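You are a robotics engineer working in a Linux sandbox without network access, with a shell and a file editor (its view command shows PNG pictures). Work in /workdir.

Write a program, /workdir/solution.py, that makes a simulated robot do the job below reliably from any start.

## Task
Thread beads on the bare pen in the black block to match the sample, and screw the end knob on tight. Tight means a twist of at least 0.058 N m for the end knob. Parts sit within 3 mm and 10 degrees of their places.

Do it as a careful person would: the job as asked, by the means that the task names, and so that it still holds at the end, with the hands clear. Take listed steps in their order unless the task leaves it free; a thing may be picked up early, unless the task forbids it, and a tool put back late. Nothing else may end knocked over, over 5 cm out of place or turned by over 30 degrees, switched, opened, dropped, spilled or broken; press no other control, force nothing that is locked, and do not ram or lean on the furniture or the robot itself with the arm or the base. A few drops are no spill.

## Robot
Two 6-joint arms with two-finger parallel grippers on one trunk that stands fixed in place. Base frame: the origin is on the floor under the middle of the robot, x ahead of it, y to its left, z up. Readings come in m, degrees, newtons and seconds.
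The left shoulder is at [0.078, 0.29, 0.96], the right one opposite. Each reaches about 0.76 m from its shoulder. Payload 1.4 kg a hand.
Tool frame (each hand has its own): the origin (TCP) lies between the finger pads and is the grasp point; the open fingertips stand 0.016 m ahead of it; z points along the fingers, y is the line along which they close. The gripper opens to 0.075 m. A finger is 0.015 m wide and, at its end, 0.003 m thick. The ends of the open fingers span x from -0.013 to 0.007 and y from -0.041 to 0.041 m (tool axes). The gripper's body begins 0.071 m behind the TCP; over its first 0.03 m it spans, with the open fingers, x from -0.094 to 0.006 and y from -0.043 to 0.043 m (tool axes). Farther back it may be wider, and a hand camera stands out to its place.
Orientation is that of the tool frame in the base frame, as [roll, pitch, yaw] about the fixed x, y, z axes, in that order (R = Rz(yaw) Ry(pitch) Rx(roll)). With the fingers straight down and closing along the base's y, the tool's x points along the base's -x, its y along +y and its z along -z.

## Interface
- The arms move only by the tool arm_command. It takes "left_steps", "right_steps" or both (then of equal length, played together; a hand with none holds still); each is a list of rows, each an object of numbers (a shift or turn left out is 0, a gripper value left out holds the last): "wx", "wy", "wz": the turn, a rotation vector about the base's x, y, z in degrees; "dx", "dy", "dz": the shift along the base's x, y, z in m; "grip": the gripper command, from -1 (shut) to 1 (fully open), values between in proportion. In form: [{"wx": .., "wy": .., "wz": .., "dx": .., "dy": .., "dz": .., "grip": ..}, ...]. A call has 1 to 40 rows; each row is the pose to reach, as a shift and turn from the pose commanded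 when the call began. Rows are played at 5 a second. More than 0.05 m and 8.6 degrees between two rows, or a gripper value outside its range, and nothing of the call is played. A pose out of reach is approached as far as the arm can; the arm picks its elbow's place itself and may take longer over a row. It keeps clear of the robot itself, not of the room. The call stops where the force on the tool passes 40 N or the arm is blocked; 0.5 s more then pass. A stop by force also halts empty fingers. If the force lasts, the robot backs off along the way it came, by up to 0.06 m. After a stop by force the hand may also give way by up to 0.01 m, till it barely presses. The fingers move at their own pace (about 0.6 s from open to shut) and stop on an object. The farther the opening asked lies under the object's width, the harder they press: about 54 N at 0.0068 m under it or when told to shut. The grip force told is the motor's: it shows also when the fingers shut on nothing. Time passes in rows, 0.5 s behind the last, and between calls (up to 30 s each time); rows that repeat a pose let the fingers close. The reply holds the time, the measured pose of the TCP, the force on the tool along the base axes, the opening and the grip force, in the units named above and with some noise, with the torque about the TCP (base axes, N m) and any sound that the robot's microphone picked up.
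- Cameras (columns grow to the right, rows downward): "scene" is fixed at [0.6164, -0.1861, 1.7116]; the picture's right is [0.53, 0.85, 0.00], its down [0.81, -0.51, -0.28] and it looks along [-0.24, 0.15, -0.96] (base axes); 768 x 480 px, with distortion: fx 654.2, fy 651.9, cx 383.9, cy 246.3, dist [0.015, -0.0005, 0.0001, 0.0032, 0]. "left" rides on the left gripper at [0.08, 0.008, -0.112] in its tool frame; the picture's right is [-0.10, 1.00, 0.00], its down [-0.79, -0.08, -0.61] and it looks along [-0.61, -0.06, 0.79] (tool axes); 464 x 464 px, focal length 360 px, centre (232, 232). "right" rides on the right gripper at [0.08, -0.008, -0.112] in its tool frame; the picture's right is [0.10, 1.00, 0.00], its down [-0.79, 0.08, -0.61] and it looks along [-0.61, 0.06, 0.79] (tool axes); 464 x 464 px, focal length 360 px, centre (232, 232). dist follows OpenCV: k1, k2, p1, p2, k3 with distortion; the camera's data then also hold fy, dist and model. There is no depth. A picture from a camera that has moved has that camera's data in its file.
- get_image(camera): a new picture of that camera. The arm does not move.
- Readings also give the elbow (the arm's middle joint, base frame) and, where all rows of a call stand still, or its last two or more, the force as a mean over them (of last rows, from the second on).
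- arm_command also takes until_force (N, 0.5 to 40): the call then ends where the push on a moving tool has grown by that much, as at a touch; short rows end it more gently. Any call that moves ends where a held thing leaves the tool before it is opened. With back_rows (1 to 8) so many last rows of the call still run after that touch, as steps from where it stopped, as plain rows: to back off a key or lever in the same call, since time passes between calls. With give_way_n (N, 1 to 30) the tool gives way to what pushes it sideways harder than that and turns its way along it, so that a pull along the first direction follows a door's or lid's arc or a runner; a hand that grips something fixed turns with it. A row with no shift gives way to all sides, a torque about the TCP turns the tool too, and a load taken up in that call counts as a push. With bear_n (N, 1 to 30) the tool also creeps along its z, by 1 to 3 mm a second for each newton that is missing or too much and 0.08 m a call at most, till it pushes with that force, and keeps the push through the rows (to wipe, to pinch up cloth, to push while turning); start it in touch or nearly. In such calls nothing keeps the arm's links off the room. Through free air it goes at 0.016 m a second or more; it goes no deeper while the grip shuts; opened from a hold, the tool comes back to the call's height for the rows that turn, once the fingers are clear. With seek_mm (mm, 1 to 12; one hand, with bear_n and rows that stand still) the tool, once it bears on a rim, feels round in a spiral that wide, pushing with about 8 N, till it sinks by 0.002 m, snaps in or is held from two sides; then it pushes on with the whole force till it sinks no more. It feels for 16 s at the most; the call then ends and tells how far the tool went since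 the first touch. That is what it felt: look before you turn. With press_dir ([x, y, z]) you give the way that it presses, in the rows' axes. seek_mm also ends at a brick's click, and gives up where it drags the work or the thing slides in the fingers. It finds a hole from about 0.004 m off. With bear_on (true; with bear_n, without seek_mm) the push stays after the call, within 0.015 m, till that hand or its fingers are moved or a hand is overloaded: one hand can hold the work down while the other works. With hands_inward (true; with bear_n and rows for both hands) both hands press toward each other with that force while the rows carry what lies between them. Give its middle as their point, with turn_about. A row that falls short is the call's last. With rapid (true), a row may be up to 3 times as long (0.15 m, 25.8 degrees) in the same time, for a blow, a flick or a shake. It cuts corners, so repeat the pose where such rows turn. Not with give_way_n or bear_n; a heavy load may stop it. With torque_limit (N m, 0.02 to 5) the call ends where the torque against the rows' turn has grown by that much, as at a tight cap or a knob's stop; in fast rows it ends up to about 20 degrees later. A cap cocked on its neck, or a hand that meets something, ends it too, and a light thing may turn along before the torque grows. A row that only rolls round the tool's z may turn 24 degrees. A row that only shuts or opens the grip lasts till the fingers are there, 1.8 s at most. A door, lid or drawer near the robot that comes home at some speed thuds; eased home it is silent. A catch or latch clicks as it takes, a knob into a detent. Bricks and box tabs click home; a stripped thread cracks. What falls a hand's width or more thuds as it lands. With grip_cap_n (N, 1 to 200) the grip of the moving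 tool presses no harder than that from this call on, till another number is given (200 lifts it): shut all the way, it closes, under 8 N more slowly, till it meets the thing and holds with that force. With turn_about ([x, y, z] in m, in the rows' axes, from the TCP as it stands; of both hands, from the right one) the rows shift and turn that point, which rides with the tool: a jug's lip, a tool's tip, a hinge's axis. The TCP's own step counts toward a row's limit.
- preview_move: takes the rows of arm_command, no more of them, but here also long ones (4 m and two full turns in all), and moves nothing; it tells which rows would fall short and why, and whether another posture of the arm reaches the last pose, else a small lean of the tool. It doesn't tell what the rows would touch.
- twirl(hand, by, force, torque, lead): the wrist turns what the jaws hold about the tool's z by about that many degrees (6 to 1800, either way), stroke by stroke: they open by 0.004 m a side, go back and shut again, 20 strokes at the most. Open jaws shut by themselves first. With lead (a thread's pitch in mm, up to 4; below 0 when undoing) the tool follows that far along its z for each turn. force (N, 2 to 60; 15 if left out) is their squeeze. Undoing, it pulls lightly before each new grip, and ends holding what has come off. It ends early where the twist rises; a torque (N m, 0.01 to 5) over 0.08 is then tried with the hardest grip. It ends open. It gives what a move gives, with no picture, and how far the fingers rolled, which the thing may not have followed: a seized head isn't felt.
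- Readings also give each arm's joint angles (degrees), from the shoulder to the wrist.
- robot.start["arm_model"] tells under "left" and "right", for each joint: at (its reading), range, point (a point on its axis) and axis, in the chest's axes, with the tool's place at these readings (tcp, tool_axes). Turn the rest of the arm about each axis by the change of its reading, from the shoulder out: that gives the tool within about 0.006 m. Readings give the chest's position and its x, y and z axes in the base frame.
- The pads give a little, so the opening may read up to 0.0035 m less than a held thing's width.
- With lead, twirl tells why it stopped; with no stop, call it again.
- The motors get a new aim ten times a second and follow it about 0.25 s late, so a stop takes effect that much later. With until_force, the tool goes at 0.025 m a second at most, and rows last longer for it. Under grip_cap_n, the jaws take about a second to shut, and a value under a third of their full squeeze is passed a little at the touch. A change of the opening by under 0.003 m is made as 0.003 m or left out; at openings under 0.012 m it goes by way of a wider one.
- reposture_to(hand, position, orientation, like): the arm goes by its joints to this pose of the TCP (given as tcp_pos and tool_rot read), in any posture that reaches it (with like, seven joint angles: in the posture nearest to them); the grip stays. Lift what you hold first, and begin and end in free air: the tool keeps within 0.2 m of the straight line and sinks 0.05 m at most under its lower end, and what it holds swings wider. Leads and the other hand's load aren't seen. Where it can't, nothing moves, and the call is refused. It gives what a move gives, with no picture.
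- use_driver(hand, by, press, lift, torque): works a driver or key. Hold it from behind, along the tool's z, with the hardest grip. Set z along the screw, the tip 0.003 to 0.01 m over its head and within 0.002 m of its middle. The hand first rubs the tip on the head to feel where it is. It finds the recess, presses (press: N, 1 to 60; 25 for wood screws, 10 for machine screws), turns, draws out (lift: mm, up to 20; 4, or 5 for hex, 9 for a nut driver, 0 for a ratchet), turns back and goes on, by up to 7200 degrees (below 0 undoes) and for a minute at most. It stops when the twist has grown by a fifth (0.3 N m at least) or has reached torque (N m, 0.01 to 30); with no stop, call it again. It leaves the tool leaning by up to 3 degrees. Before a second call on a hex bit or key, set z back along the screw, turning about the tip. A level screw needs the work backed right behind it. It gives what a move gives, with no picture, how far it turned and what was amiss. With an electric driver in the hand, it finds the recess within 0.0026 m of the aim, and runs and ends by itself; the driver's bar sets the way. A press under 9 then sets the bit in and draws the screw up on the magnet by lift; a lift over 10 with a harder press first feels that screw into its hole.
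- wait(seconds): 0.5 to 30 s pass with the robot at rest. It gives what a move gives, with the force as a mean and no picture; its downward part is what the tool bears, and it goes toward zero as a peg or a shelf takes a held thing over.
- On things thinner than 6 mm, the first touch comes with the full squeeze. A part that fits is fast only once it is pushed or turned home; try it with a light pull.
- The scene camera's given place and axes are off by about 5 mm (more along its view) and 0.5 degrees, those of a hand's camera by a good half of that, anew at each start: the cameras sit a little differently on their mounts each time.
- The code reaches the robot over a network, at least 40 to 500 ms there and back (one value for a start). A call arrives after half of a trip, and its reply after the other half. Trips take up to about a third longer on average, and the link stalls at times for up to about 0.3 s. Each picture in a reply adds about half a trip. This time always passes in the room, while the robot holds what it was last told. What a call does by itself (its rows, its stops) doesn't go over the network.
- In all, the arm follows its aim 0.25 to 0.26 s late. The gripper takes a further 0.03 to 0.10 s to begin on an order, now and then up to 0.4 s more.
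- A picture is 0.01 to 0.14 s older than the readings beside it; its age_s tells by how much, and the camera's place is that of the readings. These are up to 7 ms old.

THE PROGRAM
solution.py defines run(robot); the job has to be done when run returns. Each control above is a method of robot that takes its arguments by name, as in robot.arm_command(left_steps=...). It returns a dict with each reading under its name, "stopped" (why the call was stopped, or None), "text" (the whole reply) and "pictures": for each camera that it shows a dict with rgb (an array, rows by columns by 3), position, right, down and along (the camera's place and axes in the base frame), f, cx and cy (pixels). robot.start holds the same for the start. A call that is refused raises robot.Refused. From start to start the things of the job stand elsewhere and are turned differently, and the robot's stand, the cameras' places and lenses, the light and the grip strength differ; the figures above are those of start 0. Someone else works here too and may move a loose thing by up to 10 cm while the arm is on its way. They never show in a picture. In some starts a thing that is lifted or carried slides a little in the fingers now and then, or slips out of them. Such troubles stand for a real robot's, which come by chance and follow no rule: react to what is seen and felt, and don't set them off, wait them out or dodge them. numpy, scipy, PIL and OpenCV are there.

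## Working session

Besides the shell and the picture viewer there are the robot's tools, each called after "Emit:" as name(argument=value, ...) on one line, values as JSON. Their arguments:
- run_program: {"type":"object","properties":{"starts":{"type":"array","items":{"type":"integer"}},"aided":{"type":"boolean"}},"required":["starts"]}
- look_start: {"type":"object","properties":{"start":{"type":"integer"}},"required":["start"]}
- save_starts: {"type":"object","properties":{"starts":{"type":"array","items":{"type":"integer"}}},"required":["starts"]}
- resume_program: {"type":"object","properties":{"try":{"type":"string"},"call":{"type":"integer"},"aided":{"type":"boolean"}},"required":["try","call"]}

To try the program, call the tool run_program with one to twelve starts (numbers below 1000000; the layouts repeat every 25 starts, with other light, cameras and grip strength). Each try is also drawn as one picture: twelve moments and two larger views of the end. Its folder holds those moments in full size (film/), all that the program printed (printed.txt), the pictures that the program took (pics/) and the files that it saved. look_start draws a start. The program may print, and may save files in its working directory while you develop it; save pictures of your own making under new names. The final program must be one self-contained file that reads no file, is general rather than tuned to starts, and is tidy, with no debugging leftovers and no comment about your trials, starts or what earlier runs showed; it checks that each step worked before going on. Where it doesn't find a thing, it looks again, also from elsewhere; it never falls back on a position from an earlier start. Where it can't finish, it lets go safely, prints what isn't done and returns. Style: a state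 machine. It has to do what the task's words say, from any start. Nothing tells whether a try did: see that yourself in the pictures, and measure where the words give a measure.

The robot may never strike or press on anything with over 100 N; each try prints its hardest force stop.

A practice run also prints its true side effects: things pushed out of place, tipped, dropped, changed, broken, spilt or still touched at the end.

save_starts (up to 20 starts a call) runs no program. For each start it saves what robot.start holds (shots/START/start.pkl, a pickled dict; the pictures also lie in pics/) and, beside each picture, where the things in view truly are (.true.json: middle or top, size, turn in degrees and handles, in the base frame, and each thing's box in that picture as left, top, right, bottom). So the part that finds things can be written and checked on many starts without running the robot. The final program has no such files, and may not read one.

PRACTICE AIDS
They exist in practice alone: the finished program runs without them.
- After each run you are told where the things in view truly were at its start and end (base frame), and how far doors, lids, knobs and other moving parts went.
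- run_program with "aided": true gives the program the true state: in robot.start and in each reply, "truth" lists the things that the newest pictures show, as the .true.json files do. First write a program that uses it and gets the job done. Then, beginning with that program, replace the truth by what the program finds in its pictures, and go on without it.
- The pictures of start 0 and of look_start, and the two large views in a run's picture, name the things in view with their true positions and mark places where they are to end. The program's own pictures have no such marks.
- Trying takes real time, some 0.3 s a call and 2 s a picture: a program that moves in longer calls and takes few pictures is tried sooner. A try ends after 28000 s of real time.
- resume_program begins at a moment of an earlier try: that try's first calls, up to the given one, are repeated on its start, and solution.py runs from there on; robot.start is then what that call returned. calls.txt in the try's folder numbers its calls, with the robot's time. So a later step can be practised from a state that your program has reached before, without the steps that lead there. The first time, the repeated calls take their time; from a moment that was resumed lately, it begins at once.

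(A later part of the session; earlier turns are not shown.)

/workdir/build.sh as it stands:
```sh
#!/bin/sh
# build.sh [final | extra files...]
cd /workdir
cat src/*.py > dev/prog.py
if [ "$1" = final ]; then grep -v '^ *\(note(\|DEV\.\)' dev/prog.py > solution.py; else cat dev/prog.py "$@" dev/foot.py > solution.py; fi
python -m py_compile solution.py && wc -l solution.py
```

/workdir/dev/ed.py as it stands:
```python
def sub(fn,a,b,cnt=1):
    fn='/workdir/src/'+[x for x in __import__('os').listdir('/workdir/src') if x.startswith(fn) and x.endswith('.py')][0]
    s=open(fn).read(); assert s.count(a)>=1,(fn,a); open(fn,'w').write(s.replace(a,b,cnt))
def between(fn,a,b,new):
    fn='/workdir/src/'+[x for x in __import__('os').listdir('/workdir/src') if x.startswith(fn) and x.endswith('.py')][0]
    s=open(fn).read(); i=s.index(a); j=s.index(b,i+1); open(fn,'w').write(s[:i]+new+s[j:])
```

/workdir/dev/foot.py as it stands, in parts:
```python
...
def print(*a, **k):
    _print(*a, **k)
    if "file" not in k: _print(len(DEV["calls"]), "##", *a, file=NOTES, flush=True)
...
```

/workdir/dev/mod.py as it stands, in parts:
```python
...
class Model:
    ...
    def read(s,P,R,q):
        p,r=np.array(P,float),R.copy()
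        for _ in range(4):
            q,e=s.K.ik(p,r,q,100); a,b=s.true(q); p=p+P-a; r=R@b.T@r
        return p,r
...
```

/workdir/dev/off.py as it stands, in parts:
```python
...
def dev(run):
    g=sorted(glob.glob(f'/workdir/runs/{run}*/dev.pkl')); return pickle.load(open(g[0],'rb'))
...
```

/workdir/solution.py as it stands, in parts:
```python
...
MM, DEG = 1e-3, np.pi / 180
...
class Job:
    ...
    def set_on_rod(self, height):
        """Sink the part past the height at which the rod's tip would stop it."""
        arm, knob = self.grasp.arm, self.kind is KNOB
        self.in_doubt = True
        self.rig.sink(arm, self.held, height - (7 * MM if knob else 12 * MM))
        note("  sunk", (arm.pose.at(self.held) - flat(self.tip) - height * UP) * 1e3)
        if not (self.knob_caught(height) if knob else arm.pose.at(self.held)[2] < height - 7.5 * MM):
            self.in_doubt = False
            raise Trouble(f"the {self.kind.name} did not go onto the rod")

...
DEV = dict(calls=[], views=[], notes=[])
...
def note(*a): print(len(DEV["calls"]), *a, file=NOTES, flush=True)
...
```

Emit:
run_program(starts=[619,612,623,610], aided=true)

```text
start 619: the program ran to its end; ended at 979 s after 364 calls; force stops 0; side effects: none; picture: runs/058_start619/film.png
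truly, at the start (base frame, m): gold spacer bead middle [0.531, 0.067, 0.744], turned -38.0 degrees; purple round bead middle [0.594, 0.107, 0.747], turned 108.0 degrees; white faceted bead middle [0.314, 0.0, 0.745], turned -133.0 degrees; pink melon bead middle [0.524, 0.111, 0.748], turned -144.0 degrees; teal round bead middle [0.388, -0.011, 0.747], turned -55.0 degrees; gold spacer bead middle [0.414, -0.12, 0.744], turned 148.0 degrees; end knob middle [0.356, 0.29, 0.748], turned 157.0 degrees; pin board middle [0.379, 0.19, 0.747], turned -90.0 degrees; pin board middle [0.379, -0.07, 0.747], turned -90.0 degrees; blue faceted bead middle [0.405, -0.07, 0.755], turned -90.0 degrees; yellow round bead middle [0.457, 0.19, 0.757], turned -90.0 degrees; bare pen middle [0.411, 0.06, 0.822], turned -90.0 degrees; sample stand middle [0.482, 0.299, 0.823], turned -101.0 degrees; pen block middle [0.411, 0.06, 0.764], turned -90.0 degrees; sliding lid middle [0.366, 0.462, 0.749], turned 0.0 degrees
truly, at the end (base frame, m): gold spacer bead middle [0.41, 0.06, 0.824], turned -56.0 degrees; purple round bead middle [0.41, 0.061, 0.835], turned 73.0 degrees; white faceted bead middle [0.41, 0.06, 0.847], turned -137.0 degrees; pink melon bead middle [0.41, 0.061, 0.86], turned -176.0 degrees; teal round bead middle [0.409, 0.061, 0.876], turned -32.0 degrees; gold spacer bead middle [0.409, 0.06, 0.887], turned 166.0 degrees; end knob middle [0.41, 0.06, 0.901], turned 127.0 degrees
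sample: gold, purple, white, pink, teal, gold, knob
choose: faked loss
the gold is on the rod
the purple is on the rod
choose: faked loss
the white is on the rod
the pink is on the rod
the teal is on the rod
the gold is on the rod
choose: faked loss
the knob is on the rod
not done: tightening the knob, the check against the sample
calls 364 views 116 real 376 cpu 35 rss 299 (-1, -1) (-1, -1)

start 612: the program ran to its end; ended at 1118 s after 409 calls; force stops 0; side effects: none; picture: runs/058_start612/film.png
truly, at the start (base frame, m): gold spacer bead middle [0.221, -0.375, 0.744], turned -118.0 degrees; purple round bead middle [0.299, -0.249, 0.747], turned -26.0 degrees; white faceted bead middle [0.357, -0.409, 0.755], turned -130.0 degrees; pink melon bead middle [0.497, -0.348, 0.748], turned 24.0 degrees; teal round bead middle [0.352, -0.289, 0.747], turned 77.0 degrees; gold spacer bead middle [0.536, -0.061, 0.744], turned -76.0 degrees; end knob middle [0.355, -0.19, 0.748], turned 61.0 degrees; pin board middle [0.325, -0.353, 0.747], turned -135.0 degrees; blue faceted bead middle [0.343, -0.371, 0.755], turned -135.0 degrees; bare pen middle [0.439, -0.284, 0.822], turned -135.0 degrees; pen block middle [0.439, -0.284, 0.764], turned -135.0 degrees; pin board middle [0.508, -0.169, 0.747], turned -135.0 degrees; yellow round bead middle [0.564, -0.224, 0.757], turned -135.0 degrees
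truly, at the end (base frame, m): gold spacer bead middle [0.44, -0.285, 0.887], turned -30.0 degrees; purple round bead middle [0.44, -0.284, 0.835], turned -29.0 degrees; white faceted bead middle [0.44, -0.284, 0.847], turned -61.0 degrees; pink melon bead middle [0.44, -0.285, 0.86], turned 43.0 degrees; teal round bead middle [0.44, -0.285, 0.876], turned 118.0 degrees; gold spacer bead middle [0.439, -0.284, 0.824], turned -22.0 degrees; end knob middle [0.44, -0.285, 0.901], turned 81.0 degrees
sample: gold, purple, white, pink, teal, gold, knob
choose: faked loss
the gold is on the rod
the purple is on the rod
choose: faked loss
lower: the right arm stopped: it fell short
the white is on the rod
the pink is on the rod
the teal is on the rod
the gold is on the rod
choose: faked loss
the knob is on the rod
not done: tightening the knob, the check against the sample
calls 409 views 129 real 424 cpu 34 rss 298 (-1, -1) (-1, -1)

start 623: the program ran to its end; ended at 1107 s after 433 calls; force stops 0; side effects: none; picture: runs/058_start623/film.png
truly, at the start (base frame, m): gold spacer bead middle [0.467, 0.161, 0.744], turned 156.0 degrees; purple round bead middle [0.548, 0.211, 0.747], turned 56.0 degrees; white faceted bead middle [0.431, -0.087, 0.745], turned -147.0 degrees; pink melon bead middle [0.428, 0.121, 0.748], turned 150.0 degrees; teal round bead middle [0.5, 0.353, 0.747], turned 84.0 degrees; gold spacer bead middle [0.586, 0.043, 0.744], turned -161.0 degrees; end knob middle [0.705, -0.036, 0.748], turned -112.0 degrees; pin board middle [0.529, -0.02, 0.747], turned -90.0 degrees; sliding lid middle [0.516, 0.512, 0.749], turned 0.0 degrees; blue faceted bead middle [0.555, -0.02, 0.755], turned -90.0 degrees; bare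 pen middle [0.561, 0.11, 0.822], turned -90.0 degrees; pen block middle [0.561, 0.11, 0.764], turned -90.0 degrees
truly, at the end (base frame, m): gold spacer bead middle [0.561, 0.111, 0.824], turned 124.0 degrees; purple round bead middle [0.561, 0.112, 0.835], turned 97.0 degrees; white faceted bead middle [0.561, 0.112, 0.847], turned -150.0 degrees; pink melon bead middle [0.561, 0.112, 0.86], turned 106.0 degrees; teal round bead middle [0.561, 0.112, 0.876], turned 7.0 degrees; gold spacer bead middle [0.561, 0.112, 0.887], turned -144.0 degrees; end knob middle [0.561, 0.113, 0.901], turned -75.0 degrees
sample: gold, purple, white, pink, teal, gold, knob
choose: faked loss
align: the gold did not go onto the rod
the gold is on the rod
the purple is on the rod
choose: faked loss
the white is on the rod
the pink is on the rod
the teal is on the rod
the gold is on the rod
choose: faked loss
the knob is on the rod
not done: tightening the knob, the check against the sample
calls 433 views 130 real 454 cpu 35 rss 300 (-1, -1) (-1, -1)

start 610: the program ran to its end; ended at 1158 s after 463 calls; force stops 0; side effects: none; picture: runs/058_start610/film.png
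truly, at the start (base frame, m): gold spacer bead middle [0.733, -0.039, 0.744], turned -95.0 degrees; purple round bead middle [0.38, 0.067, 0.747], turned 104.0 degrees; white faceted bead middle [0.482, 0.04, 0.745], turned -123.0 degrees; pink melon bead middle [0.469, -0.022, 0.748], turned -44.0 degrees; teal round bead middle [0.371, -0.079, 0.747], turned 6.0 degrees; gold spacer bead middle [0.661, 0.0, 0.744], turned -124.0 degrees; end knob middle [0.416, -0.056, 0.748], turned -157.0 degrees; pin board middle [0.529, -0.12, 0.747], turned -90.0 degrees; pin board middle [0.529, 0.14, 0.747], turned -90.0 degrees; blue faceted bead middle [0.555, -0.12, 0.755], turned -90.0 degrees; bare pen middle [0.561, 0.01, 0.822], turned -90.0 degrees; pen block middle [0.561, 0.01, 0.764], turned -90.0 degrees; yellow round bead middle [0.607, 0.14, 0.757], turned -90.0 degrees; sample stand middle [0.605, 0.252, 0.823], turned -51.0 degrees; sliding lid middle [0.516, 0.412, 0.749], turned 0.0 degrees
truly, at the end (base frame, m): gold spacer bead middle [0.56, 0.008, 0.887], turned -40.0 degrees; purple round bead middle [0.561, 0.009, 0.835], turned 117.0 degrees; white faceted bead middle [0.561, 0.008, 0.847], turned -80.0 degrees; pink melon bead middle [0.56, 0.008, 0.86], turned -17.0 degrees; teal round bead middle [0.56, 0.008, 0.876], turned 33.0 degrees; gold spacer bead middle [0.561, 0.009, 0.824], turned -89.0 degrees; end knob middle [0.561, 0.007, 0.901], turned -110.0 degrees
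sample: gold, purple, white, pink, teal, gold, knob
choose: faked loss
pick: a place is out of the right arm's reach
the gold is on the rod
the purple is on the rod
choose: faked loss
the white is on the rod
the pink is on the rod
the teal is on the rod
the gold is on the rod
choose: faked loss
the knob is on the rod
not done: tightening the knob, the check against the sample
calls 463 views 137 real 464 cpu 37 rss 300 (-1, -1) (-1, -1)
```

```bash
cd /workdir/dev && grep -n "fell short" -B 8 -A 3 ../runs/058_start612/notes.txt | cut -c1-200; cat > w81.py <<'EOF'
from off import *
import re
D=dev('058_start612')
n=int([l for l in open('/workdir/runs/058_start612/notes.txt') if 'fell short' in l][0].split()[0])
for i in range(n-5,n+5):
    fn,k,r=D['calls'][i]
    rows=k.get('right_steps')
    print(i+1,fn,rows and (len(rows),{a:round(b,4) for a,b in rows[-1].items()}),r.get('right_tcp_pos'),r.get('right_contact_force'),r.get('right_gripper_width'),r.get('right_joint angles'))
print(D['calls'][n-1][2]['text'][-500:])
EOF
python w81.py | cut -c1-330
```

```text
83-196     land [0.1 0.1 0.9] [-0.1  0.2  0. ]
84-198    70 part [-0.5 -0.2  1.5] [-0.3 -0.1  0.4] 0.95 0.97
85-198   seated 66 purple [-2.  -0.6 -0.4] 0.83
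86-198    70 rod -2.7 0.064
87-198   seated 69 purple [-1.8  0.8  0.6] 0.87
88-198    69 rod 3.0 0.124
89-198   miss 0.12 [-2.6  1.6  3.5]
90-199   sunk [-3.   1.7 -7.6]
91:200 ## lower: the right arm stopped: it fell short
92-233   seated 81 white [-0.  -0.6  2.2] 0.92
93-233   seated 82 white [ 0.4 -0.8  1.6] 0.80
94-233 ## the white is on the rod
196 arm_command (12, {'dx': 0.0004, 'dy': -0.001, 'dz': 0.0001, 'wx': 0.0004, 'wy': -0.0018, 'wz': -0.0012}) [0.4373, -0.2886, 0.9218] [-4.3, 1.8, -1.9] 0.0167 [-7.6, 15.5, 0.0, 102.2, 49.1, 55.3, -67.3]
197 get_image None None None None None
198 get_image None None None None None
199 arm_command (6, {'dx': -0.0044, 'dy': 0.0008, 'dz': -0.0234, 'wx': -0.1539, 'wy': 3.6437, 'wz': 0.2234}) [0.4367, -0.2883, 0.9082] [-3.0, 0.4, 2.5] 0.0167 [-7.6, 17.7, 0.0, 102.2, 48.7, 55.3, -67.3]
200 arm_command (7, {'dx': 0.0003, 'dy': -0.0007, 'dz': -0.042, 'wx': -0.5839, 'wy': -1.1554, 'wz': 0.4361}) [0.4524, -0.281, 0.9045] [-3.3, -2.5, 19.4] 0.0167 [-7.8, 17.3, 0.0, 105.7, 40.3, 51.3, -67.5]
201 reposture_to None [0.4525, -0.281, 0.9045] [-2.7, -1.2, 19.2] 0.0167 [-7.8, 17.3, 0.0, 105.7, 40.3, 51.3, -67.5]
202 arm_command None [0.4525, -0.281, 0.9044] [-3.5, -3.1, 18.7] 0.0167 [-7.8, 17.3, 0.0, 105.8, 40.2, 51.3, -67.5]
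203 reposture_to None [0.4521, -0.2796, 0.907] [-1.0, -1.1, 3.1] 0.0167 [-7.9, 17.0, 0.0, 105.6, 40.5, 50.7, -67.4]
204 arm_command (3, {'dx': 0.0, 'dy': 0.0, 'dz': 0.0, 'wx': 0.0, 'wy': 0.0, 'wz': 0.0, 'grip': -0.0933}) [0.453, -0.28, 0.9071] [-0.1, 0.5, 0.2] 0.0337 [-7.9, 17.0, 0.0, 105.7, 40.3, 50.7, -67.4]
205 arm_command (10, {'dx': 0.0012, 'dy': 0.0033, 'dz': 0.0701, 'wx': 0.0767, 'wy': -0.8434, 'wz': 0.2408}) [0.4521, -0.2786, 0.9659] [-0.4, 0.3, -2.9] 0.0337 [-7.6, 14.4, 0.0, 95.2, 53.7, 50.9, -67.4]
, -0.281, 0.9045]
right_tool_rot: [-177.2, 41.5, -113.3]
right_contact_force: [-3.3, -2.5, 19.4]
right_ft_torque: [-0.23, 0.05, 0.03]
right_gripper_width: 0.0167
right_grasp_force: 51.1
right_joint angles: [-7.8, 17.3, 0.0, 105.7, 40.3, 51.3, -67.5]
right_elbow: [0.1581, -0.3131, 1.2121]
right joints allow a turn about the tool's z of: [190.0, -50.0]
chest position: [-0.0003, 0.0002, 0.96]
chest axes: [[1.0, 0.0, 0.0004], [0.0, 1.0, -0.0001], [-0.0004, 0.0001, 1.0]]
head pan, tilt: [-26.1, 52.0]
```

```bash
cd /workdir/dev && grep -n "sunk" ../src/g_job.py | cut -c1-200; cat > w82.py <<'EOF'
import glob,re,numpy as np,pickle
ok=[];bad=[]
for f in sorted(glob.glob('/workdir/runs/04[5-9]*/notes.txt')+glob.glob('/workdir/runs/05*/notes.txt')):
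    L=open(f).read().split('\n')
    for i,l in enumerate(L):
        if 'sunk' in l:
            v=[float(x) for x in re.findall(r'-?\d+\.\d*',l.split('sunk')[1])]
            nxt=next(x for x in L[i:] if '##' in x)
            if 'knob' in nxt: continue
            (ok if 'is on the rod' in nxt else bad).append((v[2],f[14:27],l.split()[0],nxt[:60]))
z=np.array([o[0] for o in ok]); print(len(z),np.percentile(z,[0,5,50,95,99,100]))
print(sorted(ok)[::-1][:8]); 
for b in sorted(bad): print(b)
EOF
python w82.py | cut -c1-900 | head -40
```

```text
506:        note("  sunk", (arm.pose.at(self.held) - flat(self.tip) - height * UP) * 1e3)
365 [-16.7   -14.48  -12.2   -10.1    -9.464  -8.9  ]
[(-8.9, '050_start412/', '144', '148 ## the white is on the rod'), (-9.3, '051_start445/', '196', '200 ## the white is on the rod'), (-9.4, '058_start610/', '182', '186 ## the purple is on the rod'), (-9.4, '051_start442/', '239', '243 ## the teal is on the rod'), (-9.5, '058_start610/', '151', '155 ## the gold is on the rod'), (-9.5, '052_start467/', '120', '124 ## the purple is on the rod'), (-9.6, '051_start436/', '322', '326 ## the teal is on the rod'), (-9.7, '057_start601/', '228', '232 ## the pink is on the rod')]
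(-10.3, '048_start323/', '154', '158 ## confirm: the purple bead is not on the pen')
(-7.6, '058_start612/', '199', '200 ## lower: the right arm stopped: it fell short')
(-6.2, '048_start312/', '161', '162 ## lower: the right arm stopped: it fell short')
(-3.7, '057_start615/', '89', '89 ## align: the gold did not go onto the rod')
(-2.3, '052_start517/', '179', '179 ## align: the pink did not go onto the rod')
(-2.1, '058_start623/', '111', '111 ## align: the gold did not go onto the rod')
(-2.0, '051_start445/', '249', '249 ## align: the teal did not go onto the rod')
(-2.0, '057_start601/', '101', '101 ## align: the gold did not go onto the rod')
(-1.9, '045_start232/', '324', '324 ## align: the gold did not go onto the rod')
(-1.4, '057_start622/', '106', '106 ## align: the gold did not go onto the rod')
(-1.0, '057_start619/', '90', '90 ## align: the gold did not go onto the rod')
(-0.6, '051_start434/', '252', '252 ## align: the gold did not go onto the rod')
(0.3, '048_start324/', '207', '207 ## align: the pink did not go onto the rod')
```

```bash
cd /workdir/dev && python - <<'EOF'
from ed import *
sub('g','< height - 7.5 * MM','< height - 8.5 * MM')
EOF
cd /workdir && ./build.sh final && awk 'length>120' solution.py; grep -c "note(\|DEV\." solution.py; cp solution.py dev/solution_final_candidate2.py
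```

```text
1681 solution.py
0
```

Emit:
run_program(starts=[724,722,747,700,701,702,703,704,705,706,707,708])

```text
start 724: the program ran to its end; ended at 2158 s after 821 calls; force stops 0; side effects: none; picture: runs/059_start724/film.png
truly, at the start (base frame, m): gold spacer bead middle [0.362, -0.092, 0.744], turned 177.0 degrees; purple round bead middle [0.365, -0.306, 0.747], turned 129.0 degrees; white faceted bead middle [0.41, -0.448, 0.745], turned 149.0 degrees; pink melon bead middle [0.228, -0.21, 0.748], turned 70.0 degrees; teal round bead middle [0.293, -0.173, 0.747], turned 64.0 degrees; gold spacer bead middle [0.361, -0.163, 0.744], turned -169.0 degrees; end knob middle [0.402, -0.198, 0.748], turned 53.0 degrees; blue faceted bead middle [0.343, -0.371, 0.755], turned -135.0 degrees; pin board middle [0.325, -0.353, 0.747], turned -135.0 degrees; bare pen middle [0.439, -0.284, 0.822], turned -135.0 degrees; pen block middle [0.439, -0.284, 0.764], turned -135.0 degrees; pin board middle [0.508, -0.169, 0.747], turned -135.0 degrees; yellow round bead middle [0.564, -0.224, 0.757], turned -135.0 degrees
truly, at the end (base frame, m): gold spacer bead middle [0.44, -0.283, 0.824], turned 149.0 degrees; purple round bead middle [0.44, -0.283, 0.835], turned -163.0 degrees; white faceted bead middle [0.44, -0.283, 0.847], turned -93.0 degrees; pink melon bead middle [0.44, -0.283, 0.86], turned 27.0 degrees; teal round bead middle [0.44, -0.283, 0.876], turned 69.0 degrees; gold spacer bead middle [0.44, -0.283, 0.887], turned -149.0 degrees; end knob middle [0.44, -0.283, 0.898], turned 32.0 degrees
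sample: gold, purple, white, pink, teal, gold, knob
pick: the gold is no longer where it was
the gold is on the rod
the purple is on the rod
the white is on the rod
the pink is on the rod
the teal is on the rod
the gold is on the rod
the knob is on the rod
the knob's twist is 0.024 N m
the knob's twist is 0.054 N m
the knob's twist is 0.078 N m
the knob's twist is 0.064 N m
the knob's twist is 0.090 N m
done: the beads match the sample and the knob is tight

start 722: the program ran to its end; ended at 2454 s after 953 calls; force stops 0; side effects: none; picture: runs/059_start722/film.png
truly, at the start (base frame, m): gold spacer bead middle [0.324, -0.051, 0.744], turned -6.0 degrees; purple round bead middle [0.335, -0.206, 0.747], turned 160.0 degrees; white faceted bead middle [0.63, -0.024, 0.745], turned -167.0 degrees; pink melon bead middle [0.448, 0.083, 0.748], turned 177.0 degrees; teal round bead middle [0.613, -0.201, 0.747], turned 67.0 degrees; gold spacer bead middle [0.323, -0.001, 0.744], turned -48.0 degrees; end knob middle [0.272, -0.188, 0.748], turned -120.0 degrees; bare pen middle [0.461, 0.01, 0.822], turned -90.0 degrees; pin board middle [0.429, 0.14, 0.747], turned -90.0 degrees; pen block middle [0.461, 0.01, 0.764], turned -90.0 degrees; pin board middle [0.429, -0.12, 0.747], turned -90.0 degrees; blue faceted bead middle [0.455, -0.12, 0.755], turned -90.0 degrees; yellow round bead middle [0.507, 0.14, 0.757], turned -90.0 degrees; sample stand middle [0.531, 0.244, 0.823], turned -85.0 degrees; sliding lid middle [0.416, 0.412, 0.749], turned 0.0 degrees
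truly, at the end (base frame, m): gold spacer bead middle [0.463, 0.008, 0.887], turned -8.0 degrees; purple round bead middle [0.463, 0.009, 0.835], turned 167.0 degrees; white faceted bead middle [0.463, 0.008, 0.847], turned -145.0 degrees; pink melon bead middle [0.463, 0.008, 0.86], turned -172.0 degrees; teal round bead middle [0.463, 0.008, 0.876], turned 103.0 degrees; gold spacer bead middle [0.463, 0.009, 0.824], turned -46.0 degrees; end knob middle [0.463, 0.008, 0.898], turned 132.0 degrees
sample: gold, purple, white, pink, teal, gold, knob
the gold is on the rod
the purple is on the rod
the white is on the rod
the pink is on the rod
the teal is on the rod
the gold is on the rod
align: the part does not line up with the rod
the knob is on the rod
the knob's twist is 0.004 N m
the knob's twist is 0.043 N m
the knob's twist is 0.045 N m
the knob's twist is 0.065 N m
the knob's twist is 0.070 N m
the knob's twist is 0.077 N m
done: the beads match the sample and the knob is tight

start 747: the program ran to its end; ended at 2135 s after 1006 calls; force stops 0; side effects: none; picture: runs/059_start747/film.png
truly, at the start (base frame, m): gold spacer bead middle [0.324, -0.051, 0.744], turned -6.0 degrees; purple round bead middle [0.335, -0.206, 0.747], turned 160.0 degrees; white faceted bead middle [0.63, -0.024, 0.745], turned -167.0 degrees; pink melon bead middle [0.448, 0.083, 0.748], turned 177.0 degrees; teal round bead middle [0.613, -0.201, 0.747], turned 67.0 degrees; gold spacer bead middle [0.323, -0.001, 0.744], turned -48.0 degrees; end knob middle [0.272, -0.188, 0.748], turned -120.0 degrees; bare pen middle [0.461, 0.01, 0.822], turned -90.0 degrees; pin board middle [0.429, 0.14, 0.747], turned -90.0 degrees; pen block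 middle [0.461, 0.01, 0.764], turned -90.0 degrees; pin board middle [0.429, -0.12, 0.747], turned -90.0 degrees; blue faceted bead middle [0.455, -0.12, 0.755], turned -90.0 degrees; yellow round bead middle [0.507, 0.14, 0.757], turned -90.0 degrees; sample stand middle [0.531, 0.244, 0.823], turned -85.0 degrees; sliding lid middle [0.416, 0.412, 0.749], turned 0.0 degrees
truly, at the end (base frame, m): gold spacer bead middle [0.462, 0.009, 0.887], turned -9.0 degrees; purple round bead middle [0.462, 0.009, 0.835], turned 167.0 degrees; white faceted bead middle [0.462, 0.009, 0.847], turned -150.0 degrees; pink melon bead middle [0.462, 0.009, 0.86], turned -174.0 degrees; teal round bead middle [0.462, 0.009, 0.876], turned 101.0 degrees; gold spacer bead middle [0.462, 0.009, 0.824], turned -49.0 degrees; end knob middle [0.462, 0.009, 0.898], turned 145.0 degrees
sample: gold, purple, white, pink, teal, gold, knob
align: the gold did not go onto the rod
the gold is on the rod
the purple is on the rod
the white is on the rod
the pink is on the rod
the teal is on the rod
the gold is on the rod
the knob is on the rod
the knob's twist is 0.021 N m
the knob's twist is 0.033 N m
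the knob's twist is 0.038 N m
the knob's twist is 0.051 N m
the knob's twist is 0.061 N m
the knob's twist is 0.063 N m
the knob's twist is 0.056 N m
the knob's twist is 0.082 N m
the knob's twist is 0.076 N m
done: the beads match the sample and the knob is tight

start 700: the program ran to its end; ended at 2494 s after 1049 calls; force stops 0; side effects: none; picture: runs/059_start700/film.png
truly, at the start (base frame, m): gold spacer bead middle [0.407, 0.001, 0.744], turned -122.0 degrees; purple round bead middle [0.354, 0.098, 0.747], turned -84.0 degrees; white faceted bead middle [0.394, 0.229, 0.745], turned 21.0 degrees; pink melon bead middle [0.329, -0.196, 0.748], turned -31.0 degrees; teal round bead middle [0.395, 0.051, 0.747], turned 114.0 degrees; gold spacer bead middle [0.665, 0.108, 0.744], turned -4.0 degrees; end knob middle [0.352, -0.078, 0.748], turned -58.0 degrees; sample stand middle [0.487, 0.229, 0.823], turned -75.0 degrees; pin board middle [0.479, 0.14, 0.747], turned -90.0 degrees; bare pen middle [0.511, 0.01, 0.822], turned -90.0 degrees; pin board middle [0.479, -0.12, 0.747], turned -90.0 degrees; sliding lid middle [0.466, 0.412, 0.749], turned 0.0 degrees; yellow round bead middle [0.557, 0.14, 0.757], turned -90.0 degrees; blue faceted bead middle [0.505, -0.12, 0.755], turned -90.0 degrees; pen block middle [0.511, 0.01, 0.764], turned -90.0 degrees
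truly, at the end (base frame, m): gold spacer bead middle [0.514, 0.008, 0.824], turned -141.0 degrees; purple round bead middle [0.514, 0.008, 0.835], turned -81.0 degrees; white faceted bead middle [0.514, 0.008, 0.847], turned -31.0 degrees; pink melon bead middle [0.514, 0.008, 0.86], turned -32.0 degrees; teal round bead middle [0.514, 0.008, 0.876], turned 84.0 degrees; gold spacer bead middle [0.514, 0.008, 0.887], turned -57.0 degrees; end knob middle [0.514, 0.009, 0.898], turned -164.0 degrees
sample: gold, purple, white, pink, teal, gold, knob
the gold is on the rod
the purple is on the rod
the white is on the rod
the pink is on the rod
the teal is on the rod
the gold is on the rod
the knob is on the rod
the knob's twist is 0.003 N m
the knob's twist is 0.017 N m
the knob's twist is 0.028 N m
the knob's twist is 0.046 N m
the knob's twist is 0.055 N m
the knob's twist is 0.046 N m
the knob's twist is 0.060 N m
the knob's twist is 0.066 N m
the knob's twist is 0.054 N m
the knob's twist is 0.061 N m
the knob's twist is 0.071 N m
the knob's twist is 0.071 N m
done: the beads match the sample and the knob is tight

start 701: the program ran to its end; ended at 2066 s after 925 calls; force stops 0; side effects: none; picture: runs/059_start701/film.png
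truly, at the start (base frame, m): gold spacer bead middle [0.355, 0.029, 0.744], turned 132.0 degrees; purple round bead middle [0.339, -0.129, 0.747], turned -64.0 degrees; white faceted bead middle [0.38, -0.061, 0.745], turned 146.0 degrees; pink melon bead middle [0.601, -0.033, 0.748], turned -105.0 degrees; teal round bead middle [0.446, 0.017, 0.747], turned -159.0 degrees; gold spacer bead middle [0.409, -0.229, 0.744], turned 81.0 degrees; end knob middle [0.678, -0.039, 0.748], turned -51.0 degrees; pin board middle [0.479, -0.17, 0.747], turned -90.0 degrees; blue faceted bead middle [0.505, -0.17, 0.755], turned -90.0 degrees; bare pen middle [0.511, -0.04, 0.822], turned -90.0 degrees; pin board middle [0.479, 0.09, 0.747], turned -90.0 degrees; pen block middle [0.511, -0.04, 0.764], turned -90.0 degrees; yellow round bead middle [0.557, 0.09, 0.757], turned -90.0 degrees; sliding lid middle [0.466, 0.362, 0.749], turned 0.0 degrees
truly, at the end (base frame, m): gold spacer bead middle [0.513, -0.039, 0.824], turned 110.0 degrees; purple round bead middle [0.513, -0.039, 0.835], turned -70.0 degrees; white faceted bead middle [0.513, -0.039, 0.847], turned 130.0 degrees; pink melon bead middle [0.513, -0.039, 0.86], turned -89.0 degrees; teal round bead middle [0.513, -0.039, 0.876], turned 171.0 degrees; gold spacer bead middle [0.513, -0.039, 0.887], turned 119.0 degrees; end knob middle [0.513, -0.039, 0.898], turned -103.0 degrees
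sample: gold, purple, white, pink, teal, gold, knob
the gold is on the rod
the purple is on the rod
the white is on the rod
the pink is on the rod
the teal is on the rod
the gold is on the rod
align: the part does not line up with the rod
the knob is on the rod
the knob's twist is 0.036 N m
the knob's twist is 0.047 N m
the knob's twist is 0.047 N m
the knob's twist is 0.062 N m
the knob's twist is 0.071 N m
the knob's twist is 0.070 N m
the knob's twist is 0.089 N m
done: the beads match the sample and the knob is tight

start 702: the program ran to its end; ended at 2042 s after 873 calls; force stops 0; side effects: none; picture: runs/059_start702/film.png
truly, at the start (base frame, m): gold spacer bead middle [0.271, -0.001, 0.744], turned 160.0 degrees; purple round bead middle [0.276, 0.064, 0.747], turned 37.0 degrees; white faceted bead middle [0.346, -0.12, 0.745], turned 10.0 degrees; pink melon bead middle [0.291, -0.22, 0.748], turned 38.0 degrees; teal round bead middle [0.376, -0.075, 0.747], turned -141.0 degrees; gold spacer bead middle [0.603, -0.096, 0.744], turned -130.0 degrees; end knob middle [0.434, 0.038, 0.748], turned -144.0 degrees; bare pen middle [0.461, -0.04, 0.822], turned -90.0 degrees; pin board middle [0.429, -0.17, 0.747], turned -90.0 degrees; blue faceted bead middle [0.455, -0.17, 0.755], turned -90.0 degrees; pin board middle [0.429, 0.09, 0.747], turned -90.0 degrees; pen block middle [0.461, -0.04, 0.764], turned -90.0 degrees; yellow round bead middle [0.507, 0.09, 0.757], turned -90.0 degrees; sample stand middle [0.566, 0.192, 0.823], turned -55.0 degrees; sliding lid middle [0.416, 0.362, 0.749], turned 0.0 degrees
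truly, at the end (base frame, m): gold spacer bead middle [0.463, -0.039, 0.887], turned 127.0 degrees; purple round bead middle [0.462, -0.039, 0.835], turned 22.0 degrees; white faceted bead middle [0.463, -0.039, 0.847], turned -5.0 degrees; pink melon bead middle [0.463, -0.039, 0.86], turned 30.0 degrees; teal round bead middle [0.463, -0.039, 0.876], turned -140.0 degrees; gold spacer bead middle [0.463, -0.038, 0.824], turned -105.0 degrees; end knob middle [0.462, -0.039, 0.898], turned 85.0 degrees
sample: gold, purple, white, pink, teal, gold, knob
the gold is on the rod
the purple is on the rod
the white is on the rod
the pink is on the rod
the teal is on the rod
the gold is on the rod
the knob is on the rod
the knob's twist is 0.021 N m
the knob's twist is 0.049 N m
the knob's twist is 0.054 N m
the knob's twist is 0.071 N m
the knob's twist is 0.078 N m
the knob's twist is 0.083 N m
done: the beads match the sample and the knob is tight

start 703: the program ran to its end; ended at 2395 s after 939 calls; force stops 0; side effects: none; picture: runs/059_start703/film.png
truly, at the start (base frame, m): gold spacer bead middle [0.586, -0.136, 0.744], turned -146.0 degrees; purple round bead middle [0.538, 0.203, 0.747], turned 83.0 degrees; white faceted bead middle [0.439, -0.036, 0.745], turned 118.0 degrees; pink melon bead middle [0.443, 0.07, 0.748], turned 35.0 degrees; teal round bead middle [0.41, 0.029, 0.747], turned 28.0 degrees; gold spacer bead middle [0.489, -0.034, 0.744], turned 12.0 degrees; end knob middle [0.525, 0.027, 0.748], turned -166.0 degrees; pin board middle [0.416, 0.19, 0.747], turned -45.0 degrees; bare pen middle [0.531, 0.121, 0.822], turned -45.0 degrees; yellow round bead middle [0.472, 0.245, 0.757], turned -45.0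 degrees; pen block middle [0.531, 0.121, 0.764], turned -45.0 degrees; sliding lid middle [0.215, 0.373, 0.749], turned 45.0 degrees; sample stand middle [0.475, 0.35, 0.823], turned -49.0 degrees; pin board middle [0.6, 0.006, 0.747], turned -45.0 degrees; blue faceted bead middle [0.619, 0.025, 0.755], turned -45.0 degrees
truly, at the end (base frame, m): gold spacer bead middle [0.532, 0.12, 0.887], turned 165.0 degrees; purple round bead middle [0.532, 0.12, 0.835], turned 20.0 degrees; white faceted bead middle [0.532, 0.12, 0.847], turned 76.0 degrees; pink melon bead middle [0.532, 0.12, 0.86], turned -21.0 degrees; teal round bead middle [0.532, 0.12, 0.876], turned -23.0 degrees; gold spacer bead middle [0.532, 0.12, 0.824], turned -25.0 degrees; end knob middle [0.532, 0.12, 0.898], turned 25.0 degrees
sample: gold, purple, white, pink, teal, gold, knob
the gold is on the rod
the purple is on the rod
the white is on the rod
the pink is on the rod
the teal is on the rod
the gold is on the rod
the knob is on the rod
the knob's twist is 0.036 N m
the knob's twist is 0.032 N m
the knob's twist is 0.050 N m
the knob's twist is 0.055 N m
the knob's twist is 0.070 N m
the knob's twist is 0.076 N m
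the knob's twist is 0.079 N m
done: the beads match the sample and the knob is tight

start 704: the program ran to its end; ended at 1890 s after 859 calls; force stops 0; side effects: none; picture: runs/059_start704/film.png
truly, at the start (base frame, m): gold spacer bead middle [0.362, -0.196, 0.744], turned 24.0 degrees; purple round bead middle [0.293, 0.108, 0.747], turned -106.0 degrees; white faceted bead middle [0.281, 0.036, 0.745], turned -172.0 degrees; pink melon bead middle [0.38, 0.065, 0.748], turned -6.0 degrees; teal round bead middle [0.424, 0.299, 0.747], turned -112.0 degrees; gold spacer bead middle [0.402, 0.141, 0.744], turned 85.0 degrees; end knob middle [0.558, -0.045, 0.748], turned 156.0 degrees; pin board middle [0.429, -0.07, 0.747], turned -90.0 degrees; bare pen middle [0.461, 0.06, 0.822], turned -90.0 degrees; blue faceted bead middle [0.455, -0.07, 0.755], turned -90.0 degrees; pen block middle [0.461, 0.06, 0.764], turned -90.0 degrees; pin board middle [0.429, 0.19, 0.747], turned -90.0 degrees; yellow round bead middle [0.507, 0.19, 0.757], turned -90.0 degrees
truly, at the end (base frame, m): gold spacer bead middle [0.462, 0.059, 0.824], turned 23.0 degrees; purple round bead middle [0.462, 0.059, 0.835], turned -112.0 degrees; white faceted bead middle [0.462, 0.059, 0.847], turned -171.0 degrees; pink melon bead middle [0.462, 0.059, 0.86], turned -30.0 degrees; teal round bead middle [0.462, 0.059, 0.876], turned -174.0 degrees; gold spacer bead middle [0.462, 0.059, 0.887], turned 41.0 degrees; end knob middle [0.462, 0.06, 0.898], turned 106.0 degrees
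sample: gold, purple, white, pink, teal, gold, knob
the gold is on the rod
the purple is on the rod
the white is on the rod
the pink is on the rod
the teal is on the rod
the gold is on the rod
the knob is on the rod
the knob's twist is 0.006 N m
the knob's twist is 0.020 N m
the knob's twist is 0.046 N m
the knob's twist is 0.072 N m
the knob's twist is 0.061 N m
the knob's twist is 0.064 N m
the knob's twist is 0.083 N m
done: the beads match the sample and the knob is tight

start 705: the program ran to its end; ended at 1853 s after 799 calls; force stops 0; side effects: none; picture: runs/059_start705/film.png
truly, at the start (base frame, m): gold spacer bead middle [0.312, 0.256, 0.744], turned 74.0 degrees; purple round bead middle [0.34, 0.06, 0.747], turned 3.0 degrees; white faceted bead middle [0.564, -0.025, 0.745], turned 15.0 degrees; pink melon bead middle [0.243, -0.045, 0.748], turned -62.0 degrees; teal round bead middle [0.518, -0.003, 0.747], turned -174.0 degrees; gold spacer bead middle [0.383, 0.019, 0.744], turned -133.0 degrees; end knob middle [0.48, -0.144, 0.748], turned 179.0 degrees; bare pen middle [0.461, 0.06, 0.822], turned -90.0 degrees; pen block middle [0.461, 0.06, 0.764], turned -90.0 degrees; pin board middle [0.429, 0.19, 0.747], turned -90.0 degrees; pin board middle [0.429, -0.07, 0.747], turned -90.0 degrees; blue faceted bead middle [0.455, -0.07, 0.755], turned -90.0 degrees; sample stand middle [0.411, 0.319, 0.823], turned -62.0 degrees; yellow round bead middle [0.507, 0.19, 0.757], turned -90.0 degrees; sliding lid middle [0.416, 0.462, 0.749], turned 0.0 degrees
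truly, at the end (base frame, m): gold spacer bead middle [0.462, 0.059, 0.887], turned 67.0 degrees; purple round bead middle [0.461, 0.059, 0.835], turned -18.0 degrees; white faceted bead middle [0.462, 0.059, 0.847], turned 48.0 degrees; pink melon bead middle [0.462, 0.059, 0.86], turned -44.0 degrees; teal round bead middle [0.462, 0.059, 0.876], turned 180.0 degrees; gold spacer bead middle [0.461, 0.059, 0.824], turned -151.0 degrees; end knob middle [0.462, 0.059, 0.898], turned 115.0 degrees
sample: gold, purple, white, pink, teal, gold, knob
the gold is on the rod
the purple is on the rod
the white is on the rod
the pink is on the rod
the teal is on the rod
the gold is on the rod
the knob is on the rod
the knob's twist is 0.046 N m
the knob's twist is 0.064 N m
the knob's twist is 0.072 N m
the knob's twist is 0.083 N m
done: the beads match the sample and the knob is tight

start 706: the program ran to its end; ended at 2196 s after 932 calls; force stops 0; side effects: none; picture: runs/059_start706/film.png
truly, at the start (base frame, m): gold spacer bead middle [0.436, 0.107, 0.744], turned 61.0 degrees; purple round bead middle [0.338, 0.128, 0.747], turned 28.0 degrees; white faceted bead middle [0.359, 0.07, 0.745], turned 133.0 degrees; pink melon bead middle [0.411, -0.137, 0.748], turned 125.0 degrees; teal round bead middle [0.314, -0.113, 0.747], turned 179.0 degrees; gold spacer bead middle [0.544, -0.015, 0.744], turned -180.0 degrees; end knob middle [0.353, -0.007, 0.748], turned -10.0 degrees; pin board middle [0.479, 0.19, 0.747], turned -90.0 degrees; bare pen middle [0.511, 0.06, 0.822], turned -90.0 degrees; sample stand middle [0.525, 0.276, 0.823], turned -95.0 degrees; pen block middle [0.511, 0.06, 0.764], turned -90.0 degrees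; pin board middle [0.479, -0.07, 0.747], turned -90.0 degrees; yellow round bead middle [0.557, 0.19, 0.757], turned -90.0 degrees; blue faceted bead middle [0.505, -0.07, 0.755], turned -90.0 degrees; sliding lid middle [0.466, 0.462, 0.749], turned 0.0 degrees
truly, at the end (base frame, m): gold spacer bead middle [0.512, 0.059, 0.824], turned 67.0 degrees; purple round bead middle [0.512, 0.059, 0.835], turned -5.0 degrees; white faceted bead middle [0.512, 0.059, 0.847], turned 132.0 degrees; pink melon bead middle [0.512, 0.059, 0.86], turned 151.0 degrees; teal round bead middle [0.512, 0.059, 0.876], turned 170.0 degrees; gold spacer bead middle [0.512, 0.059, 0.887], turned 161.0 degrees; end knob middle [0.512, 0.059, 0.898], turned -81.0 degrees
sample: gold, purple, white, pink, teal, gold, knob
the gold is on the rod
pick: the purple is no longer where it was
the purple is on the rod
the white is on the rod
the pink is on the rod
the teal is on the rod
the gold is on the rod
the knob is on the rod
the knob's twist is 0.051 N m
the knob's twist is 0.029 N m
the knob's twist is 0.066 N m
the knob's twist is 0.065 N m
the knob's twist is 0.079 N m
done: the beads match the sample and the knob is tight

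start 707: the program ran to its end; ended at 2069 s after 861 calls; force stops 0; side effects: none; picture: runs/059_start707/film.png
truly, at the start (base frame, m): gold spacer bead middle [0.652, -0.031, 0.744], turned -115.0 degrees; purple round bead middle [0.438, -0.063, 0.747], turned 80.0 degrees; white faceted bead middle [0.368, 0.166, 0.745], turned 50.0 degrees; teal round bead middle [0.355, -0.054, 0.747], turned 56.0 degrees; gold spacer bead middle [0.401, 0.036, 0.744], turned -142.0 degrees; end knob middle [0.325, -0.117, 0.748], turned -27.0 degrees; pin board middle [0.479, -0.17, 0.747], turned -90.0 degrees; bare pen middle [0.511, -0.04, 0.822], turned -90.0 degrees; blue faceted bead middle [0.505, -0.17, 0.755], turned -90.0 degrees; pen block middle [0.511, -0.04, 0.764], turned -90.0 degrees; sliding lid middle [0.466, 0.362, 0.749], turned 0.0 degrees; wooden bead case middle [0.526, 0.58, 0.761], turned -90.0 degrees; pin board middle [0.479, 0.09, 0.747], turned -90.0 degrees; yellow round bead middle [0.557, 0.09, 0.757], turned -90.0 degrees
truly, at the end (base frame, m): gold spacer bead middle [0.513, -0.039, 0.887], turned -101.0 degrees; purple round bead middle [0.513, -0.039, 0.835], turned 100.0 degrees; white faceted bead middle [0.513, -0.039, 0.847], turned 43.0 degrees; pink melon bead middle [0.513, -0.039, 0.86], turned -97.0 degrees; teal round bead middle [0.513, -0.039, 0.876], turned 63.0 degrees; gold spacer bead middle [0.513, -0.039, 0.824], turned -151.0 degrees; end knob middle [0.513, -0.039, 0.898], turned -116.0 degrees
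sample: gold, purple, white, pink, teal, gold, knob
pick: the fingers do not hold the gold
the gold is on the rod
the purple is on the rod
the white is on the rod
the pink is on the rod
the teal is on the rod
the gold is on the rod
the knob is on the rod
the knob's twist is 0.036 N m
the knob's twist is 0.035 N m
the knob's twist is 0.035 N m
the knob's twist is 0.061 N m
the knob's twist is 0.088 N m
the knob's twist is 0.084 N m
done: the beads match the sample and the knob is tight

start 708: the program ran to its end; ended at 2082 s after 836 calls; force stops 0; side effects: none; picture: runs/059_start708/film.png
truly, at the start (base frame, m): gold spacer bead middle [0.33, -0.266, 0.744], turned -60.0 degrees; purple round bead middle [0.361, -0.303, 0.747], turned 173.0 degrees; white faceted bead middle [0.262, -0.255, 0.745], turned -122.0 degrees; pink melon bead middle [0.336, -0.146, 0.748], turned 110.0 degrees; teal round bead middle [0.2, -0.429, 0.747], turned 66.0 degrees; gold spacer bead middle [0.412, -0.032, 0.744], turned -76.0 degrees; end knob middle [0.286, -0.177, 0.748], turned -48.0 degrees; blue faceted bead middle [0.343, -0.371, 0.755], turned -135.0 degrees; pin board middle [0.325, -0.353, 0.747], turned -135.0 degrees; bare pen middle [0.439, -0.284, 0.822], turned -135.0 degrees; pen block middle [0.439, -0.284, 0.764], turned -135.0 degrees; pin board middle [0.508, -0.169, 0.747], turned -135.0 degrees; yellow round bead middle [0.564, -0.224, 0.757], turned -135.0 degrees
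truly, at the end (base frame, m): gold spacer bead middle [0.441, -0.284, 0.887], turned -25.0 degrees; purple round bead middle [0.441, -0.284, 0.835], turned -125.0 degrees; white faceted bead middle [0.441, -0.284, 0.847], turned 16.0 degrees; pink melon bead middle [0.441, -0.284, 0.86], turned 140.0 degrees; teal round bead middle [0.441, -0.284, 0.876], turned 157.0 degrees; gold spacer bead middle [0.441, -0.284, 0.824], turned -48.0 degrees; end knob middle [0.441, -0.284, 0.898], turned -144.0 degrees
sample: gold, purple, white, pink, teal, gold, knob
the gold is on the rod
the purple is on the rod
the white is on the rod
the pink is on the rod
the teal is on the rod
the gold is on the rod
the knob is on the rod
the knob's twist is 0.005 N m
the knob's twist is 0.039 N m
the knob's twist is 0.036 N m
the knob's twist is 0.055 N m
the knob's twist is 0.054 N m
the knob's twist is 0.073 N m
the knob's twist is 0.078 N m
done: the beads match the sample and the knob is tight
```

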